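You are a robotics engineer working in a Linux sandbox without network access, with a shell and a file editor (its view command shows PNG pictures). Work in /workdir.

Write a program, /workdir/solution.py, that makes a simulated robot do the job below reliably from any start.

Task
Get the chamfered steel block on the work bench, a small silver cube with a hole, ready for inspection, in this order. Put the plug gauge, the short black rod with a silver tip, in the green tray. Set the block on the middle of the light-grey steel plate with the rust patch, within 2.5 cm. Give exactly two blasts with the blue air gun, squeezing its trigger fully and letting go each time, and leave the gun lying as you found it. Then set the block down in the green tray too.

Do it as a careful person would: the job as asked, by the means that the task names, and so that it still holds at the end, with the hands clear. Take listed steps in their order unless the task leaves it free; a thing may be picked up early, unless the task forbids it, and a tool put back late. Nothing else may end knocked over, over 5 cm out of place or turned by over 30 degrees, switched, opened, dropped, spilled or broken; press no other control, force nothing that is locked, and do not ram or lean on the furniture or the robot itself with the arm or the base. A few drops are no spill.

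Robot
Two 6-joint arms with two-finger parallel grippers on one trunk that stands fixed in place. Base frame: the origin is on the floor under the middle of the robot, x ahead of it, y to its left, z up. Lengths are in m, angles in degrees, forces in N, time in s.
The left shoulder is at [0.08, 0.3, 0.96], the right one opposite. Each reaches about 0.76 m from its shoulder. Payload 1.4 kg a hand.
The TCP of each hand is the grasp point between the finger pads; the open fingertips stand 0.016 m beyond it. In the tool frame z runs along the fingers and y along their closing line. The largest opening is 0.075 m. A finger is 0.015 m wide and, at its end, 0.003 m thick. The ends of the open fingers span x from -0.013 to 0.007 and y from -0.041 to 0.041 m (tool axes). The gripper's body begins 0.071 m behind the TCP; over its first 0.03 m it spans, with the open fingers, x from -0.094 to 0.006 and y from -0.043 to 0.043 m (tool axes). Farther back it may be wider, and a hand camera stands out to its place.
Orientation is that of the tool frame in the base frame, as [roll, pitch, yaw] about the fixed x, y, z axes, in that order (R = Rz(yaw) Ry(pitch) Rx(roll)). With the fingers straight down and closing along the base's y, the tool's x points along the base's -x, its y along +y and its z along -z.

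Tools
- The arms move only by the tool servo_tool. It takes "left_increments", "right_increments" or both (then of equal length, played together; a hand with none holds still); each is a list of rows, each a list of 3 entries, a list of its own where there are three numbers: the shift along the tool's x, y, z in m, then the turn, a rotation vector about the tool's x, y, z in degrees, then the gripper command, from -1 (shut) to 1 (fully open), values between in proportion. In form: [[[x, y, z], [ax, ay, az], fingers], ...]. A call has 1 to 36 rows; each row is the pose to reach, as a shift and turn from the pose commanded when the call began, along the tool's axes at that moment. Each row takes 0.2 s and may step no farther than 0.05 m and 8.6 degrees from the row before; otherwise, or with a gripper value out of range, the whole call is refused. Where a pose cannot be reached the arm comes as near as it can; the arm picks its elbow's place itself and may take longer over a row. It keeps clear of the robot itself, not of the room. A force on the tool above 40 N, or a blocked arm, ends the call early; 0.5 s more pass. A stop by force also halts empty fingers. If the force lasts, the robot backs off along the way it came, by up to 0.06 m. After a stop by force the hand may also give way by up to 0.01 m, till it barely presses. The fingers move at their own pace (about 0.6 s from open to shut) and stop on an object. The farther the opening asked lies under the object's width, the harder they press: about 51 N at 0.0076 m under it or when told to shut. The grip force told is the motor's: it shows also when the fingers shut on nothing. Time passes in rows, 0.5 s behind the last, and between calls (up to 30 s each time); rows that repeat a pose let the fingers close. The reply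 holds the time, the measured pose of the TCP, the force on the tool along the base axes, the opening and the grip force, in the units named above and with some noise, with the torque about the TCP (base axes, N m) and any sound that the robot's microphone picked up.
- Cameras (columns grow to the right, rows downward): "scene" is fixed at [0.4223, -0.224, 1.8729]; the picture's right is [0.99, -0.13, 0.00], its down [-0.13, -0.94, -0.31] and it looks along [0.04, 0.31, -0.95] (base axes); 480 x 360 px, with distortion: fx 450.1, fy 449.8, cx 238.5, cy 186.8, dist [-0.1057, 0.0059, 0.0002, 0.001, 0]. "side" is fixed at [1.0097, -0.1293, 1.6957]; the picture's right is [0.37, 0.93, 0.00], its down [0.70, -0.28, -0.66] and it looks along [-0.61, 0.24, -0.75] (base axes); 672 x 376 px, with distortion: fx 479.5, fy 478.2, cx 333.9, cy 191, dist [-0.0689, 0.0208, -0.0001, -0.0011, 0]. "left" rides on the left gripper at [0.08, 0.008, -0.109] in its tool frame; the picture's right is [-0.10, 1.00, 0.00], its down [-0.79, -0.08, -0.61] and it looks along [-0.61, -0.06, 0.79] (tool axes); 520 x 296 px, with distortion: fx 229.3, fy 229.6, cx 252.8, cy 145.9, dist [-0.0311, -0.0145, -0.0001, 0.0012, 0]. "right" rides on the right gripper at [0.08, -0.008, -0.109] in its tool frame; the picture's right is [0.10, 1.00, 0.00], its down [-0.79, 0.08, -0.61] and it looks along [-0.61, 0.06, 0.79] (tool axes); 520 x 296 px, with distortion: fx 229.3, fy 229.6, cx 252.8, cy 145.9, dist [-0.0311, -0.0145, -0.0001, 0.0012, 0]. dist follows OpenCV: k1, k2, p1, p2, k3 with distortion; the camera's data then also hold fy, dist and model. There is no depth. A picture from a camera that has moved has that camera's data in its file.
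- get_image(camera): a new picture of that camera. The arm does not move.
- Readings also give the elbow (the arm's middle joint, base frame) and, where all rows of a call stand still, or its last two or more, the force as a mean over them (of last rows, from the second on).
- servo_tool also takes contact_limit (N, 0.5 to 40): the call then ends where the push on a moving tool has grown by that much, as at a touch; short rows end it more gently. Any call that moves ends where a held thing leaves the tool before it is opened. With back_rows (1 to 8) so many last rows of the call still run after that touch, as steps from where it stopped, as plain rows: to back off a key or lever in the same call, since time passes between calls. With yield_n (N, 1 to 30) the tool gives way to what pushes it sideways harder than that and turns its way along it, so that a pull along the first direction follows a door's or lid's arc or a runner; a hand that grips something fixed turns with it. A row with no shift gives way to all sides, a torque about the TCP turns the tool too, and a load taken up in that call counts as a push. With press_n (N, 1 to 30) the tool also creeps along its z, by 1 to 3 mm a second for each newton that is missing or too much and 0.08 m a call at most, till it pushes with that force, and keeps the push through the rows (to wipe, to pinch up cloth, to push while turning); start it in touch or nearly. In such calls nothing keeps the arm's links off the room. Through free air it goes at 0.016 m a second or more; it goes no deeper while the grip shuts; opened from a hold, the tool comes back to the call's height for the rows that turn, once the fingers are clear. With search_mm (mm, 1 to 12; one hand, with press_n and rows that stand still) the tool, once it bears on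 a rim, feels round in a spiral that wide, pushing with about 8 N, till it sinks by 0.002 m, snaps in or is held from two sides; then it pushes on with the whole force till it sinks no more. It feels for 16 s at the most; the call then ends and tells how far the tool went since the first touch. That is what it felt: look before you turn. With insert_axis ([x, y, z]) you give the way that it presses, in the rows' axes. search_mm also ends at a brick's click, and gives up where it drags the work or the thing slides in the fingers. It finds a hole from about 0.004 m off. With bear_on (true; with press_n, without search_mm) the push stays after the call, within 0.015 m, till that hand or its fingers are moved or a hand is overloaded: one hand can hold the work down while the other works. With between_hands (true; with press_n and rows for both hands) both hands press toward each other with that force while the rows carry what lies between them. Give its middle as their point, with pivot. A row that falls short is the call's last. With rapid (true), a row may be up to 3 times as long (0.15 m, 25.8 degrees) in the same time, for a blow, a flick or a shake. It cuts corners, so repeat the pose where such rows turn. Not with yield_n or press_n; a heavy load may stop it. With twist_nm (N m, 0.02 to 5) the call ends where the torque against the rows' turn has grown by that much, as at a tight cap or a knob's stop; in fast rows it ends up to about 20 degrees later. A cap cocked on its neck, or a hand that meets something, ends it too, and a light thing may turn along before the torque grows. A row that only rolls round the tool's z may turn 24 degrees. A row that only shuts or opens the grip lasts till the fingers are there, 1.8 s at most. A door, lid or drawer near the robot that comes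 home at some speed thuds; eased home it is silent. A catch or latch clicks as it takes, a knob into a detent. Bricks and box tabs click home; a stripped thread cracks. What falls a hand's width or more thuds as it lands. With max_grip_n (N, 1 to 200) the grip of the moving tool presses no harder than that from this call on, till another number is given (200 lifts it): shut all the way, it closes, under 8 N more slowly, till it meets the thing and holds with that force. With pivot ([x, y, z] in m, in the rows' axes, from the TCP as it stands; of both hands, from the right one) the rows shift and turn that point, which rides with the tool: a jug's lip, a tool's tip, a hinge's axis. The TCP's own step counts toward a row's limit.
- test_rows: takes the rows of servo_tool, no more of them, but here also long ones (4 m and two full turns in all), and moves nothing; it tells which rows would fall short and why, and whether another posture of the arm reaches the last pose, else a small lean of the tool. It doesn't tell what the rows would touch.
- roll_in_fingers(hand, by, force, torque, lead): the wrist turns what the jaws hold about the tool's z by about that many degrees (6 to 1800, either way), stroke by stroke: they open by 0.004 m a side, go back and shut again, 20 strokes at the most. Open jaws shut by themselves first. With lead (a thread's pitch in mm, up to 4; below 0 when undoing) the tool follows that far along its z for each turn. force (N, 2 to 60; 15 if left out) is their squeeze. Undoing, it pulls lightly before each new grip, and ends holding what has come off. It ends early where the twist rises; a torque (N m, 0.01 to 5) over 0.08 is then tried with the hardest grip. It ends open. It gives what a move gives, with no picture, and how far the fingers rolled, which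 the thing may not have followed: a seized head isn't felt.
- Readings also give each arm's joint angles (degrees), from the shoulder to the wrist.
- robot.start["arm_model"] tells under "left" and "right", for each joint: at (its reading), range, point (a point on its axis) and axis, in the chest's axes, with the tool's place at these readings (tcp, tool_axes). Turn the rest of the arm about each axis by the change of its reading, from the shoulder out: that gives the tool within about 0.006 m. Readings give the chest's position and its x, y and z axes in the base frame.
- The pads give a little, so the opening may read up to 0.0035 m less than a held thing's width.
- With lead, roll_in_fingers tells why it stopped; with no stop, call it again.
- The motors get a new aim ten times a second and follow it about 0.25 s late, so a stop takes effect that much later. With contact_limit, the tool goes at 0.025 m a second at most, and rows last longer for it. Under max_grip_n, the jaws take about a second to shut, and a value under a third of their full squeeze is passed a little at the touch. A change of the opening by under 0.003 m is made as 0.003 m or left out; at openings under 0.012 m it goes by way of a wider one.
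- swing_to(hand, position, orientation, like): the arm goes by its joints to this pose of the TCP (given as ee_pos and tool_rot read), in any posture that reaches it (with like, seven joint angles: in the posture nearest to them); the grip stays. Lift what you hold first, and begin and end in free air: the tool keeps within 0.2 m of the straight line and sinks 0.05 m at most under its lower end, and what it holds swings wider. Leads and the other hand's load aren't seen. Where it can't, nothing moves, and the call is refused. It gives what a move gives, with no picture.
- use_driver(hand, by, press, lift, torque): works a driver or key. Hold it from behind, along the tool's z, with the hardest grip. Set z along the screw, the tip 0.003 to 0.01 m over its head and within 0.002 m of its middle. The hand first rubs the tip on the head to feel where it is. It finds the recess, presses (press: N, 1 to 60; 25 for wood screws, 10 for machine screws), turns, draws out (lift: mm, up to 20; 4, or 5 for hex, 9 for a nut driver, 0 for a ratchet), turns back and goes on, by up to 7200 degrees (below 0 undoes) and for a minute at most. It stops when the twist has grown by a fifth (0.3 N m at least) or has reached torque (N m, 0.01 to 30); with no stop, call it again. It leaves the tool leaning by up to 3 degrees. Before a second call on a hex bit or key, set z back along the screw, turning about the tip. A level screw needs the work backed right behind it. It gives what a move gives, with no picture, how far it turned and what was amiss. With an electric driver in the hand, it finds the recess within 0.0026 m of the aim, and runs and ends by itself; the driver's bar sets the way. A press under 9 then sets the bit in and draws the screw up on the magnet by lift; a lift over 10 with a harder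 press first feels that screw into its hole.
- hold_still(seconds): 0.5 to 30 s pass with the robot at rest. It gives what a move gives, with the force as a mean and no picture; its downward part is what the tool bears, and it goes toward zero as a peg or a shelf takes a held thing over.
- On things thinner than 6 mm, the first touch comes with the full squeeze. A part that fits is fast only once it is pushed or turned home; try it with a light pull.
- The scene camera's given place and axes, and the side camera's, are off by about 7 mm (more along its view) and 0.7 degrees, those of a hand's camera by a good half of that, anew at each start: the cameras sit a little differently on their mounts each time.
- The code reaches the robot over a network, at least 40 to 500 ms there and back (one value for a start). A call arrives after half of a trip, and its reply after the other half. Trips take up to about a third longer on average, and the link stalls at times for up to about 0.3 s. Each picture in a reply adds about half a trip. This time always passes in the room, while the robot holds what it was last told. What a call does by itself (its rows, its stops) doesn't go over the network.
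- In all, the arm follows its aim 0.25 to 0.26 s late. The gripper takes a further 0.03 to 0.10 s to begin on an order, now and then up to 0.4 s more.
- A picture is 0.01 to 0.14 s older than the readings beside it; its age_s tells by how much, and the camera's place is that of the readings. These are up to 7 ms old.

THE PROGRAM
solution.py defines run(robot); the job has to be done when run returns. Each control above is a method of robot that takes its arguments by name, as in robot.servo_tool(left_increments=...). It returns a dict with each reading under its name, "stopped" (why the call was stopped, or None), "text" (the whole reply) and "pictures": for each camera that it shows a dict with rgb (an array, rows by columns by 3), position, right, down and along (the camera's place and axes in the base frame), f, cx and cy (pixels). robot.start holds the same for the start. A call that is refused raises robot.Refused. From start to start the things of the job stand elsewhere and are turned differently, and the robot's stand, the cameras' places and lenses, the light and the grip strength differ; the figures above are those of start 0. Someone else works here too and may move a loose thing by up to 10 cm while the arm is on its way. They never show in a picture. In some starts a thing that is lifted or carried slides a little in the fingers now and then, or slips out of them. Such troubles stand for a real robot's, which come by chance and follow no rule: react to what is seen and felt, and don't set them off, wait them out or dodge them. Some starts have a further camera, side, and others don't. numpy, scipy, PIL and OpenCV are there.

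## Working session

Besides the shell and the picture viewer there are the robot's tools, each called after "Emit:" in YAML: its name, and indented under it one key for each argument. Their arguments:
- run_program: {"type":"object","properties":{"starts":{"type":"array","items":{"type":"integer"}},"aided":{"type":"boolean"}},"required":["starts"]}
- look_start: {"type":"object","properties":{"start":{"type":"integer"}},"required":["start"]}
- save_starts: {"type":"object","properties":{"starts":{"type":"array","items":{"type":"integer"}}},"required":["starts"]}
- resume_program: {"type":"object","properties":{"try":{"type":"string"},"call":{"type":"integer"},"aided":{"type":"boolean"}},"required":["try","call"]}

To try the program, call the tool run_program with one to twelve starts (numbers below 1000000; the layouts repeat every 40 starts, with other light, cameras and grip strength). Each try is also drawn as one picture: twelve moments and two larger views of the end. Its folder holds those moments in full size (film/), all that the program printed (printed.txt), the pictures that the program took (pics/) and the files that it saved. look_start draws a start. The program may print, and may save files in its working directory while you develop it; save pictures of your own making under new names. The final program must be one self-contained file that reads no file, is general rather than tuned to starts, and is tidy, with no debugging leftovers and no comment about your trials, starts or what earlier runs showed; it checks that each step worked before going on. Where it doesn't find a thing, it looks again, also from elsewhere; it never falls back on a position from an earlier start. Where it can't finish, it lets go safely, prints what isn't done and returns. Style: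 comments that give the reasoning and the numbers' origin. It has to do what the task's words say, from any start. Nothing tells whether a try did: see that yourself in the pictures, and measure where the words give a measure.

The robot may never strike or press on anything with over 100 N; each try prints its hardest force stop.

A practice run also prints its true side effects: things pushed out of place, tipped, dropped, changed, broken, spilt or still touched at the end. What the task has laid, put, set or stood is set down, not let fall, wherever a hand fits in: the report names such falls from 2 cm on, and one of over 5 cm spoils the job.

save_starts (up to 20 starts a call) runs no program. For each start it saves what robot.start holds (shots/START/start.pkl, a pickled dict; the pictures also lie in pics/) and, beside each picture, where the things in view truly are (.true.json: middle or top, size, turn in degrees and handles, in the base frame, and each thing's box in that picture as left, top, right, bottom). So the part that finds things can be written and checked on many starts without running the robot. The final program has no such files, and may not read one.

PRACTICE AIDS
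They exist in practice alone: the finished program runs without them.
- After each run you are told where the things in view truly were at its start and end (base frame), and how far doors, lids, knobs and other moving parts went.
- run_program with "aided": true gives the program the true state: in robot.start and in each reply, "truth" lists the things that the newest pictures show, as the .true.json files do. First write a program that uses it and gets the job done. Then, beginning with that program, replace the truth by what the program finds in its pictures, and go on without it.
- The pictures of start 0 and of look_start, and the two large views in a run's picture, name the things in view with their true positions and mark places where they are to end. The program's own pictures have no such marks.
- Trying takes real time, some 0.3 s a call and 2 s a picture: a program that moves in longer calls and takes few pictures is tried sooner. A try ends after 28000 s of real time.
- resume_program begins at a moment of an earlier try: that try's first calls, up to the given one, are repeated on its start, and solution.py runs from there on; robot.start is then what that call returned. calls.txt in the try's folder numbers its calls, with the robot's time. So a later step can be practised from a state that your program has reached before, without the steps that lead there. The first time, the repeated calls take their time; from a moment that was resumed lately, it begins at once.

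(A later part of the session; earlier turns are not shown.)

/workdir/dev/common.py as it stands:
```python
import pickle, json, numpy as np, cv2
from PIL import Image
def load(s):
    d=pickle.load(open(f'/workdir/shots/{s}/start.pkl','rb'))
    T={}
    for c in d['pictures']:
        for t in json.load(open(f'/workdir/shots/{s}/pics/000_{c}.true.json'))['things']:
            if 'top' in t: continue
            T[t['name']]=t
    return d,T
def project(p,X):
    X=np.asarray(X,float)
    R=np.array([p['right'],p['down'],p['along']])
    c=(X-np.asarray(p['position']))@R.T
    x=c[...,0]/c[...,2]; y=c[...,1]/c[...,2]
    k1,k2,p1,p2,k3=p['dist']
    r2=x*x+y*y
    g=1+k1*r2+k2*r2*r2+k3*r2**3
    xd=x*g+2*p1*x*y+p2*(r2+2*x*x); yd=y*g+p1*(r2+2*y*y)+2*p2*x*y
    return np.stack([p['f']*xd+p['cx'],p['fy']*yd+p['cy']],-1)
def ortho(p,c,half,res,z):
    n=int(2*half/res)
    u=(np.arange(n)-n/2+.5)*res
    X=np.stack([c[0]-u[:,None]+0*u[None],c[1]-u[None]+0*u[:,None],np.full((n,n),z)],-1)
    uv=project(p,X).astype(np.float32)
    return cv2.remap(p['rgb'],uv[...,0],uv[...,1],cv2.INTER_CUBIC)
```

View /workdir/dev/o.png

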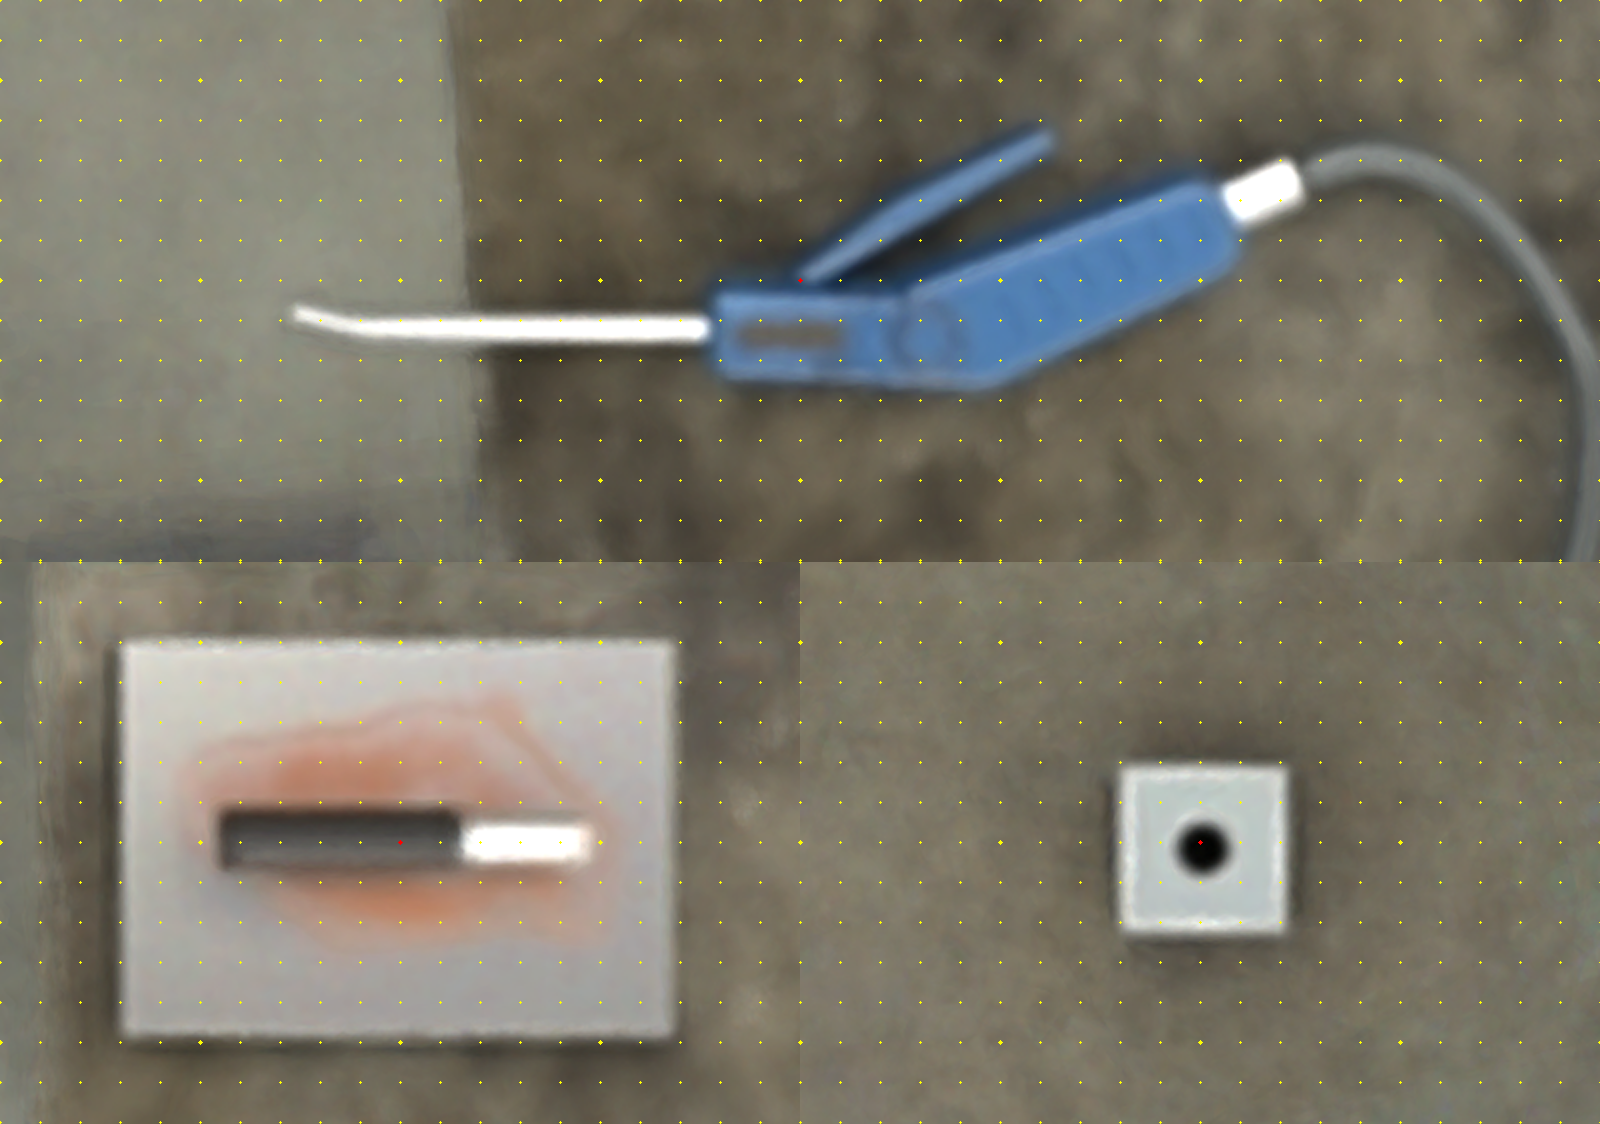

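```bash
mkdir -p /workdir/src; cd /workdir/src; cat > p0_head.py <<'E'
"""Get the steel block ready for inspection.

Order of work: plug gauge into the tray, block onto the plate, two blasts of the air gun,
block into the tray.

The fixed scene camera serves as the map: every thing is found in it by its outline. The arms'
readings are off by several degrees, so each hand finds out where it truly is by matching the
bench's grain in its own camera with that map. All planning is done in the map's frame.
Lengths are in m and angles in radians, unless a name or a comment says otherwise.
"""
import copy
import itertools
from dataclasses import dataclass

import cv2
import numpy as np
from scipy.optimize import least_squares
from scipy.spatial.transform import Rotation

MM = 0.001
DEG = np.pi / 180
UP = np.array([0.0, 0.0, 1.0])

# Height of the bench top. It only fixes the plane of the map: the hands measure their own height
# above the real surface with their cameras.
BENCH = 0.900


class Unfinished(Exception):
    """The job can't be carried on; the message says why."""


def turn(axis, angle):
    """Rotation matrices about the x (0), y (1) or z (2) axis, for one angle or an array of them."""
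    angle = np.asarray(angle, float)
    i, j = (axis + 1) % 3, (axis + 2) % 3
    matrix = np.zeros(angle.shape + (3, 3))
    matrix[..., axis, axis] = 1
    matrix[..., i, i] = matrix[..., j, j] = np.cos(angle)
    matrix[..., j, i] = np.sin(angle)
    matrix[..., i, j] = -np.sin(angle)
    return matrix


def wrap(angle, period=2 * np.pi):
    return (angle + period / 2) % period - period / 2


def rotation_vector(matrix):
    return Rotation.from_matrix(matrix).as_rotvec()


def grid(*axes):
    """All combinations of the axes' values, one to a row."""
    return np.stack(np.meshgrid(*axes, indexing="ij"), -1).reshape(-1, len(axes))


def span(half, step):
    """Evenly spaced values from -half to half, with 0 among them."""
    count = int(round(half / step))
    return np.arange(-count, count + 1) * step


E
cat > p1_things.py <<'E'
# ---------------------------------------------------------------------------------------------
# The things of the job, as sets of upright prisms
# ---------------------------------------------------------------------------------------------

@dataclass
class Part:
    """A convex upright prism; `look` names the colour that sets it off from its surroundings."""
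    corners: np.ndarray
    bottom: float
    top: float
    look: str


def prism(corners_mm, bottom_mm, top_mm, look=None):
    """Corners go anticlockwise."""
    return Part(np.array(corners_mm, float) * MM, bottom_mm * MM, top_mm * MM, look)


def box(x0, x1, y0, y1):
    return [(x0, y0), (x1, y0), (x1, y1), (x0, y1)]


@dataclass(eq=False)
class Kind:
    name: str
    parts: list       # what a camera sees of it
    solids: list      # what a hand must keep clear of
    height: float     # level of the outline that is seen from above
    symmetry: float   # it looks the same after this turn
    colour: str       # colour of its middle, if that tells it from other things
    least: float      # outline score below which it counts as not found


# Sizes in mm, measured in rectified camera pictures.
_BLOCK = [prism(box(-21, 21, -21, 21), 0, 36, "any")]
_HOLE = prism([(7 * np.cos(a), 7 * np.sin(a)) for a in np.arange(8) * np.pi / 4], 36, 36, "dark")
BLOCK = Kind("block", _BLOCK + [_HOLE], _BLOCK, 0.036, np.pi / 2, None, 0.5)

# The rod is round enough to show the outline of a much flatter box.
GAUGE = Kind("plug gauge",
             [prism(box(-45, 15, -8, 8), 5, 13, "dark"), prism(box(15, 45, -6, 6), 6, 12, "light")],
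             [prism(box(-45, 45, -9, 9), 0, 18)], 0.010, 2 * np.pi, None, 0.5)

_PLATE = [prism(box(-70, 70, -50, 50), 0, 16, "any")]
PLATE = Kind("plate", _PLATE, _PLATE, 0.016, np.pi, "rust", 0.4)
PLATE_TOP = BENCH + 0.016

TRAY = Kind("tray", [prism(box(-130, 130, -100, 100), 0, 28, "green")],
            [prism(box(*wall), 0, 28) for wall in [(-130, 130, 94, 100), (-130, 130, -100, -94),
                                                   (124, 130, -100, 100), (-130, -124, -100, 100)]],
            0.028, np.pi, "green", 0.4)
TRAY_FLOOR = BENCH + 0.002
TRAY_INSIDE = np.array([0.120, 0.090])

# The gun lies on its side. Its origin is the trigger's hinge, with the nozzle along -x.
_GUN = [prism([(-21, -25), (48, -26), (25, -3), (-22, -2)], 3, 19, "blue"),      # barrel
        prism([(48, -27), (111, 4), (101, 26), (25, -3)], 3, 19, "blue"),        # handle
        prism([(4, -2), (64, 33), (60, 39), (25, 19), (-1, 1)], 4, 16, "blue")]  # trigger
GUN = Kind("air gun", _GUN,
           [Part(part.corners, 0, 0.022, None) for part in _GUN]
           + [prism(box(-128, -21, -16, -6), 0, 15),                             # nozzle
              prism([(108, 10), (150, 22), (146, 38), (104, 26)], 0, 17)],       # hose coupling
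           0.017, 2 * np.pi, None, 0.5)


@dataclass
class Thing:
    """A kind of thing at a place: `at` is the middle of its underside."""
    kind: Kind
    at: np.ndarray
    yaw: float
    score: float = 0.0

    def to_map(self, points):
        return self.at + np.asarray(points, float) @ turn(2, self.yaw).T

    def to_own(self, points):
        return (np.asarray(points, float) - self.at) @ turn(2, self.yaw)

    def vertices(self, part):
        """The part's top corners, then its bottom ones."""
        return self.to_map([(x, y, z) for z in (part.top, part.bottom) for x, y in part.corners])

    def distance(self, points):
        """Distance of points from its solids (negative inside; a little short near corners)."""
        own = self.to_own(points)
        nearest = np.inf
        for part in self.kind.solids:
            side = np.roll(part.corners, -1, 0) - part.corners
            normals = side[:, ::-1] * [1, -1] / np.linalg.norm(side, axis=1)[:, None]
            beside = (own[..., :2] @ normals.T - (part.corners * normals).sum(1)).max(-1)
            above = own[..., 2] - part.top
            outside = np.hypot(np.maximum(beside, 0), np.maximum(above, 0))
            nearest = np.minimum(nearest, outside + np.minimum(np.maximum(beside, above), 0))
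        return nearest


def gap(first, second):
    """Level distance between two things' middles."""
    return float(np.linalg.norm((first.at - second.at)[:2]))


E
cat > p2_see.py <<'E'
# ---------------------------------------------------------------------------------------------
# Seeing
# ---------------------------------------------------------------------------------------------

def pick_pixels(image, pixels):
    """Bilinear values of an image at an array of (column, row); 0 outside it."""
    flat = pixels.reshape(-1, pixels.shape[-2], 2).astype(np.float32)
    return cv2.remap(image, flat, None, cv2.INTER_LINEAR).reshape(pixels.shape[:-1] + image.shape[2:])


def colour_maps(rgb, blur):
    """Ratios of the channels, so that neither exposure nor a colour cast moves an edge."""
    red, green, blue = np.moveaxis(np.log(cv2.GaussianBlur(rgb.astype(np.float32), (0, 0), blur) + 12), 2, 0)
    light = (red + green + blue) / 3
    return {"light": light, "dark": -light, "blue": blue - red,
            "green": green - (red + blue) / 2, "rust": red - green}


def edge_fields(rgb, blur=0.8):
    """For each look, a field of vectors that point into it and reach length 1 at a clear edge.

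    Bare steel may be brighter or darker than the bench. Its field, "any", holds the gradient
    with its angle doubled, which is the same for both.
    """
    slope = {look: cv2.Sobel(image, cv2.CV_32F, 1, 0) / 8 + 1j * cv2.Sobel(image, cv2.CV_32F, 0, 1) / 8
             for look, image in colour_maps(rgb, blur).items()}
    # Slopes per pixel of 0.04 in brightness and 0.02 in colour stand out from grain and noise.
    fields = {look: g / np.hypot(abs(g), 0.04 if look in ("light", "dark") else 0.02) for look, g in slope.items()}
    light, blue = slope["light"], 2 * slope["blue"]
    fields["any"] = (light ** 2 + blue ** 2) / (abs(light) ** 2 + abs(blue) ** 2 + 0.04 ** 2)
    return {look: np.dstack([f.real, f.imag]).astype(np.float32) for look, f in fields.items()}


def field_direction(look, inward):
    """What the field of this look shows at an edge with these inward normals (complex numbers)."""
    inward = inward / np.maximum(abs(inward), 1e-9)
    direction = inward ** 2 if look == "any" else inward
    return np.stack([direction.real, direction.imag], -1)


class View:
    """A picture with its camera: `axes` has the columns right, down and along."""

    def __init__(self, picture):
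        self.rgb = picture["rgb"]
        self.position = np.array(picture["position"], float)
        self.axes = Rotation.from_matrix(
            np.array([picture["right"], picture["down"], picture["along"]]).T).as_matrix()
        self.lens = np.array([[picture["f"], 0, picture["cx"]],
                              [0, picture.get("fy", picture["f"]), picture["cy"]], [0, 0, 1]])
        self.distortion = np.array(picture.get("dist", np.zeros(5)), float)
        self.fields = edge_fields(self.rgb)
        self.clear = np.ones(self.rgb.shape[:2], np.uint8)  # 0 where the hand's own fingers are

    def placed(self, position, axes):
        view = copy.copy(self)
        view.position, view.axes = position, axes
        return view

    def project(self, points):
        local = (points - self.position) @ self.axes
        depth = np.maximum(local[..., 2], 1e-3)
        x, y = np.clip(local[..., 0] / depth, -4, 4), np.clip(local[..., 1] / depth, -4, 4)
        k1, k2, p1, p2, k3 = self.distortion
        r2 = np.minimum(x * x + y * y, 2.2)  # the polynomial folds back outside the picture
        radial = 1 + r2 * (k1 + r2 * (k2 + r2 * k3))
        bent = np.stack([x * radial + 2 * p1 * x * y + p2 * (r2 + 2 * x * x),
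                         y * radial + p1 * (r2 + 2 * y * y) + 2 * p2 * x * y], -1)
        return bent * np.diag(self.lens)[:2] + self.lens[:2, 2]

    def rays(self):
        """The direction of every pixel, in the camera's own axes."""
        rows, columns = self.rgb.shape[:2]
        pixels = grid(np.arange(rows), np.arange(columns))[:, None, ::-1].astype(np.float32)
        flat = cv2.undistortPoints(pixels, self.lens, self.distortion).reshape(rows, columns, 2)
        return np.dstack([flat, np.ones((rows, columns))])

    def cover(self, mask, points, margin):
        """Clear in a mask the outline of a convex solid, with a margin in pixels."""
        if ((points - self.position) @ self.axes[:, 2]).max() > 0:
            hull = cv2.convexHull(np.round(self.project(points)).astype(np.int32))
            cv2.fillConvexPoly(mask, hull, 0)
            cv2.polylines(mask, [hull], True, 0, 2 * margin + 1)


def outline(view, thing):
    """The edges of a thing that this view should show.

    For each part: its look, points along the edges, and the field's direction expected there.
    """
    edges = []
    for part in thing.kind.parts:
        vertices = thing.vertices(part)
        pixels = view.project(vertices).astype(np.float32)
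        ring = cv2.convexHull(pixels, returnPoints=False).ravel()
        sides = list(zip(ring, np.roll(ring, -1)))
        if part.look == "any":  # steel shows the whole rim of its top face, too
            count = len(part.corners)
            sides += [(i, (i + 1) % count) for i in range(count)
                      if (i, (i + 1) % count) not in sides and ((i + 1) % count, i) not in sides]
        points, inward = [], []
        for i, j in sides:
            along = complex(*(pixels[j] - pixels[i]))
            count = int(np.clip(abs(along) / 2, 1, 16))
            share = (np.arange(count)[:, None] + 0.5) / count
            points.append(vertices[i] + share * (vertices[j] - vertices[i]))
            inward += [1j * along] * count
        edges.append((part.look, np.vstack(points), field_direction(part.look, np.array(inward))))
    return edges


def outline_scores(view, thing, shifts):
    """How well the picture bears out the outline (1 at best) for each level shift of the thing."""
    shifts = np.column_stack([shifts, np.zeros(len(shifts))])
    total, weight = 0.0, 0.0
    for look, points, direction in outline(view, thing):
        pixels = view.project(points + shifts[:, None])
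        seen = pick_pixels(view.clear, pixels)
        agreement = ((pick_pixels(view.fields[look], pixels) * direction).sum(-1) * seen).sum(1)
        # Up to a third of an outline may be hidden without loss. The root gives a small part,
        # such as the block's hole, more say than its length alone would.
        part_weight = np.sqrt(len(points))
        total += part_weight * agreement / np.maximum(seen.sum(1), len(points) * 2 / 3)
        weight += part_weight
    return total / weight


def best_fit(view, thing, reach, step, turns):
    """The best pose on a grid round the thing's present one."""
    shifts = grid(span(reach, step), span(reach, step))
    fits = []
    for yaw in thing.yaw + np.asarray(turns):
        scores = outline_scores(view, Thing(thing.kind, thing.at, yaw), shifts)
        best = scores.argmax()
        fits.append(Thing(thing.kind, thing.at + [*shifts[best], 0], yaw, float(scores[best])))
    return max(fits, key=lambda fit: fit.score)


def refine(view, thing):
    rough = best_fit(view, thing, 0.009, 0.0015, span(6 * DEG, 2 * DEG))
    return best_fit(view, rough, 0.002, 0.0005, span(2 * DEG, 0.5 * DEG))


# The searched area is what the arms can reach, with room for half a tray round it.
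SEARCH_CELL = 0.0025
SEARCH_X = np.arange(0.25, 1.00, SEARCH_CELL)
SEARCH_Y = np.arange(-0.60, 0.60, SEARCH_CELL)


def likely_places(view, kind, count=6):
    """Poses worth a closer look: the view is laid flat and the outline slid over it at each turn."""
    plane = grid(SEARCH_X, SEARCH_Y, [BENCH + kind.height]).reshape(len(SEARCH_X), len(SEARCH_Y), 3)
    flat = pick_pixels(view.rgb, view.project(plane))
    fields = {look: cv2.split(field) for look, field in edge_fields(flat, 1.0).items()}
    half = int(max(np.linalg.norm(part.corners, axis=1).max() for part in kind.parts) / SEARCH_CELL) + 2
    best = np.full(plane.shape[:2], -1.0)
    best_yaw = np.zeros_like(best)
    # One step of the turn moves the far end of the outline by less than two cells.
    for yaw in np.linspace(0, kind.symmetry, int(kind.symmetry * half / 1.8), endpoint=False):
        score = 0
        for part in kind.parts:
            corners = (part.corners @ turn(2, yaw)[:2, :2].T / SEARCH_CELL + half)[:, ::-1]
            kernel = np.zeros((2 * half + 1, 2 * half + 1, 2), np.float32)
            for start, end in zip(corners, np.roll(corners, -1, 0)):
                direction = field_direction(part.look, np.array(-1j * complex(*(end - start))))
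                cv2.line(kernel, np.round(start).astype(int), np.round(end).astype(int), direction.tolist())
            kernel /= np.linalg.norm(kernel, axis=2).sum() * len(kind.parts)
            for field, weights in zip(fields[part.look], cv2.split(kernel)):
                score = score + cv2.filter2D(field, -1, weights, borderType=cv2.BORDER_CONSTANT)
        best_yaw[score > best] = yaw
        best = np.maximum(best, score)
    if kind.colour:
        # Rust and green paint lie about 0.15 above the bench's level in their maps.
        tint = colour_maps(flat, 1.0)[kind.colour]
        tinted = np.clip((tint - np.median(tint[flat.any(2)])) / 0.15, 0, 1)
        best *= np.minimum(3 * cv2.GaussianBlur(tinted, (0, 0), half / 4), 1)
    peaks = np.argwhere(best == cv2.dilate(best, np.ones((11, 11))))
    peaks = sorted(peaks, key=lambda peak: -best[tuple(peak)])[:1 if kind.colour else count]
    return [Thing(kind, np.array([SEARCH_X[i], SEARCH_Y[j], BENCH]), best_yaw[i, j]) for i, j in peaks]


E
cd ../dev; cat > t_find.py <<'E'
import sys,time
exec(''.join(open(f'/workdir/src/{n}.py').read() for n in ['p0_head','p1_things','p2_see']))
from common import load
N={'plug gauge':(GAUGE,180),'chamfered steel block':(BLOCK,0),'steel plate':(PLATE,90),'green tray':(TRAY,0),'air blow gun':(GUN,0)}
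cam=sys.argv[1]
for s in range(int(sys.argv[2]),int(sys.argv[3])):
    d,T=load(s); v=View(d['pictures'][cam]); o=f'{s:2d}'; t0=time.time(); E=[]
    for n,(k,dy) in N.items():
        C=likely_places(v,k)
        for c in C:
            if k is GAUGE and np.hypot(*(c.at[:2]-T['steel plate']['centre'][:2]))<.06: c.at[2]=PLATE_TOP
        F=sorted([refine(v,c) for c in C],key=lambda f:-f.score); f=F[0]
        E.append(((f.at[:2]-T[n]['centre'][:2])*1000,np.degrees(wrap(f.yaw-(T[n]['yaw']+dy)*DEG,k.symmetry)),f.score,next((g.score for g in F if gap(g,f)>.03),0)))
    m=np.median([e[0] for e in E],0)
    for e in E: o+=f' |{e[0][0]-m[0]:4.0f}{e[0][1]-m[1]:4.0f}{e[1]:4.0f} {e[2]:.2f} {e[3]:.2f}'
    print(o,m.round(0),round(time.time()-t0,1),flush=True)
E
(python3 t_find.py scene 0 20 > a.txt & python3 t_find.py scene 20 40 > b.txt; wait); cat a.txt b.txt
```

```text
 0 |   1  -0  -1 0.78 0.71 |   2   0  -0 0.86 0.45 |  -0   2   0 0.89 0.00 |   0   2  -0 0.85 0.00 |  -2  -0  -2 0.77 0.49 [-12.  -2.] 11.5
 1 |  -1  -1  -2 0.84 0.64 |   1   0  -0 0.94 0.42 |   0   0   0 0.91 0.00 |   1  -1  -0 0.80 0.00 |  -3   0  -3 0.78 0.53 [ -0. -20.] 10.8
 2 |   1  -1   1 0.82 0.69 |  -3   0  -1 0.84 0.40 |   0   1   0 0.89 0.00 |   2   0  -1 0.81 0.00 |  -2  -0  -2 0.79 0.57 [11. -8.] 10.6
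 3 |   1   1  -1 0.88 0.65 |  -2   2   1 0.81 0.45 |   3   0   0 0.88 0.00 |   0  -2   0 0.72 0.00 |  -1  -1   2 0.70 0.60 [-16.  -3.] 10.5
 4 |   0  -1   1 0.86 0.66 |   0   0   0 0.82 0.35 |   2   0  -0 0.91 0.00 |  -1  -1  -1 0.76 0.00 |  -1   0  -2 0.76 0.58 [ -5. -11.] 10.3
 5 |  -0  -2   0 0.93 0.62 |   3   1  -0 0.83 0.47 |  -0  -2   1 0.86 0.00 |   0   1   1 0.77 0.00 |   5   0   2 0.78 0.57 [-2.  4.] 10.3
 6 |   0  -1   1 0.85 0.64 |   0   0  -1 0.85 0.42 |  -1   0   0 0.93 0.00 |  -1   0  -0 0.80 0.00 |   0  -1  -1 0.79 0.54 [14. -5.] 10.3
 7 |   0   0  -1 0.92 0.68 |  -1   1  -0 0.86 0.37 |   0   0  -0 0.91 0.00 |   3  -6  -0 0.65 0.00 |  -4   4  -3 0.77 0.56 [ 8. -7.] 10.4
 8 |   0   0  -2 0.88 0.65 |  -3   1  -2 0.79 0.45 |   1  -0  -0 0.88 0.00 |   1  -4  -0 0.67 0.00 |  -0   1   2 0.70 0.60 [-1. -7.] 10.3
 9 |   0  -1  -1 0.78 0.61 |   0   2   1 0.86 0.46 |   0   0   0 0.90 0.00 |  -1  -2   0 0.74 0.00 |  -3   5  -2 0.77 0.56 [10. 16.] 10.7
10 |   0   0  -2 0.89 0.68 |   0   1  -0 0.80 0.40 |   1  -0   0 0.86 0.00 |  -2  -2   1 0.66 0.00 |  -3   3  -1 0.74 0.55 [12.  6.] 11.1
11 |   0  -2   1 0.82 0.64 |  -2   1   0 0.89 0.44 |   1   0  -0 0.90 0.00 |   2  -3   0 0.63 0.00 |  -3   3  -2 0.78 0.56 [4. 5.] 11.3
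12 |   1   4  -8 0.73 0.61 |  -1  -1  -1 0.87 0.41 |   0   0  -0 0.94 0.00 |   1  -3  -0 0.78 0.00 |  -4   0  -3 0.77 0.57 [-0. -7.] 11.2
13 |   0  -0  -2 0.86 0.64 |   0   0   1 0.86 0.35 |   1  -0  -0 0.91 0.00 |  -0   3   0 0.73 0.00 |  -6   1  -2 0.73 0.56 [-10.   8.] 11.4
14 |   1  -0  -1 0.79 0.65 |   1  -0   0 0.89 0.47 |  -0   1   0 0.85 0.00 |  -2   3   0 0.85 0.00 |   0   0  -2 0.79 0.49 [-1. 21.] 11.2
15 |   0  -2  -1 0.83 0.65 |   1   0   0 0.85 0.38 |   0  -0  -0 0.91 0.00 |   1   3   0 0.73 0.00 |  -5   0  -2 0.75 0.58 [-8.  6.] 11.2
16 |   0  -1   1 0.86 0.62 |  -1   0  -1 0.84 0.39 |   1   0   0 0.89 0.00 |   2  -2   0 0.77 0.00 |  -2   2  -2 0.77 0.58 [-3.  4.] 10.9
17 |  -0  -0  -2 0.93 0.64 |   0   1  -0 0.83 0.43 |  -1   0   0 0.90 0.00 |   3  -2  -1 0.78 0.00 |   1   1   1 0.77 0.58 [-20.   4.] 11.0
18 |   0  -1  -2 0.68 0.65 |   1   0   2 0.87 0.42 |  -1  -2   0 0.80 0.00 |  -4   3   2 0.75 0.00 |   1   1  -1 0.78 0.48 [ 1. -8.] 11.2
19 |   1   2  -7 0.80 0.68 |  -0   0   1 0.83 0.46 |   0  -2   0 0.91 0.00 |   0  -6  -0 0.66 0.00 |  -2   1  -2 0.72 0.57 [-11.  -5.] 11.3
20 |  -0   0  -1 0.91 0.64 |   1   1   1 0.80 0.31 |   0  -0   0 0.85 0.00 |  -1   3   1 0.76 0.00 |   3  -3   3 0.76 0.56 [ 13. -11.] 11.3
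21 |-123 268   7 0.71 0.71 |  -0   0   1 0.88 0.45 |   1  -0  -0 0.92 0.00 |   1  -2   1 0.68 0.00 |   0   3  -2 0.79 0.56 [ 4. 14.] 11.0
22 |  -1   0  -2 0.72 0.68 |   1  -1   1 0.86 0.48 |   0   2  -0 0.87 0.00 |   2   3  -0 0.88 0.00 |   0  -2   0 0.76 0.50 [-10.  14.] 10.6
23 |   0   0  -1 0.89 0.65 |  -1  -1  -2 0.85 0.41 |   0   0  -0 0.88 0.00 |   3   4  -1 0.86 0.00 |  -0  -3   1 0.75 0.59 [-10. -11.] 10.5
24 |   1   1  -7 0.76 0.68 |   0   1   1 0.82 0.38 |   1  -3   1 0.91 0.00 |  -3  -5   1 0.67 0.00 |  -1   0  -2 0.76 0.58 [-12.   2.] 10.2
25 |   1  -1  -1 0.80 0.67 |   2   0  -1 0.85 0.46 |  -0   0   0 0.90 0.00 |   0   2  -0 0.90 0.00 |  -1  -2  -2 0.78 0.51 [-1. 10.] 10.4
26 |  -1  -1   1 0.76 0.69 |   1   2   0 0.87 0.41 |   0   1   0 0.93 0.00 |  -1   0  -0 0.79 0.00 |   2  -0  -1 0.75 0.59 [12. -6.] 10.4
27 |   1   4  -7 0.74 0.67 |  -0  -1   0 0.85 0.43 |   0   0   0 0.93 0.00 |  -4   2   0 0.73 0.00 |   1  -3  -0 0.76 0.58 [18. -1.] 10.4
28 |   1   0   1 0.79 0.71 |   0   2   0 0.82 0.39 |   2   2   0 0.90 0.00 |  -0  -2   0 0.73 0.00 |  -1  -1   2 0.77 0.57 [  0. -18.] 10.3
29 |   0  -1  -1 0.81 0.70 |  -1  -3  -0 0.85 0.41 |   0   1  -1 0.85 0.00 |   4   0  -1 0.75 0.00 |  -2   1  -2 0.77 0.51 [ 2. -2.] 10.9
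30 |   0  -2   0 0.78 0.58 |  -0   0  -1 0.82 0.43 |   1   0  -0 0.92 0.00 |   0  -4   0 0.71 0.00 |  -4   5  -3 0.76 0.57 [15.  6.] 11.2
31 |  -0  -1  -1 0.77 0.66 |   0   0  -0 0.94 0.42 |   1   1  -0 0.85 0.00 |   1   0  -0 0.80 0.00 |  -1  -0  -2 0.78 0.52 [  5. -13.] 11.3
32 | 300 361  -2 0.66 0.65 |   1   0   0 0.87 0.48 |   0  -0   0 0.94 0.00 |  -1  -2  -0 0.68 0.00 |  -0   2  -2 0.77 0.57 [-5. 12.] 11.6
33 |   0  -1  -1 0.82 0.66 |  -0  -1   1 0.89 0.47 |   1   0  -0 0.91 0.00 |   0   0   0 0.71 0.00 |  -2   1  -3 0.78 0.54 [-14.  -8.] 11.8
34 |   2   3  -7 0.68 0.60 |   0   0   2 0.86 0.34 |   1  -1   1 0.90 0.00 |  -2  -3   1 0.73 0.00 |  -1   1  -2 0.77 0.56 [-12.   7.] 11.1
35 |  -0   0  -1 0.85 0.71 |   4  -1  -1 0.91 0.42 |   0   1   0 0.90 0.00 |   1   4  -0 0.84 0.00 |  -1  -3  -2 0.76 0.53 [8. 1.] 11.3
36 |   1   4  -8 0.67 0.66 |   0   1   1 0.84 0.37 |   0   0   0 0.91 0.00 |  -2  -1   0 0.76 0.00 |  -1  -1  -1 0.78 0.55 [2. 4.] 11.0
37 |   0  -1   0 0.87 0.69 |   0  -1  -1 0.87 0.37 |  -0   1  -0 0.92 0.00 |   2   1  -1 0.87 0.00 |  -3   0  -2 0.79 0.54 [ 7. 12.] 11.1
38 |   0  -0  -1 0.88 0.65 |  -0   1  -0 0.84 0.46 |  -0   0   0 0.91 0.00 |   1  -0   0 0.77 0.00 |   4   3  -1 0.76 0.58 [-5. 17.] 11.4
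39 |   0  -1   0 0.87 0.65 |  -1  -1  -2 0.81 0.52 |   0   1  -0 0.92 0.00 |   0   0   0 0.73 0.00 |  -3   0  -1 0.79 0.53 [7. 7.] 12.0
```

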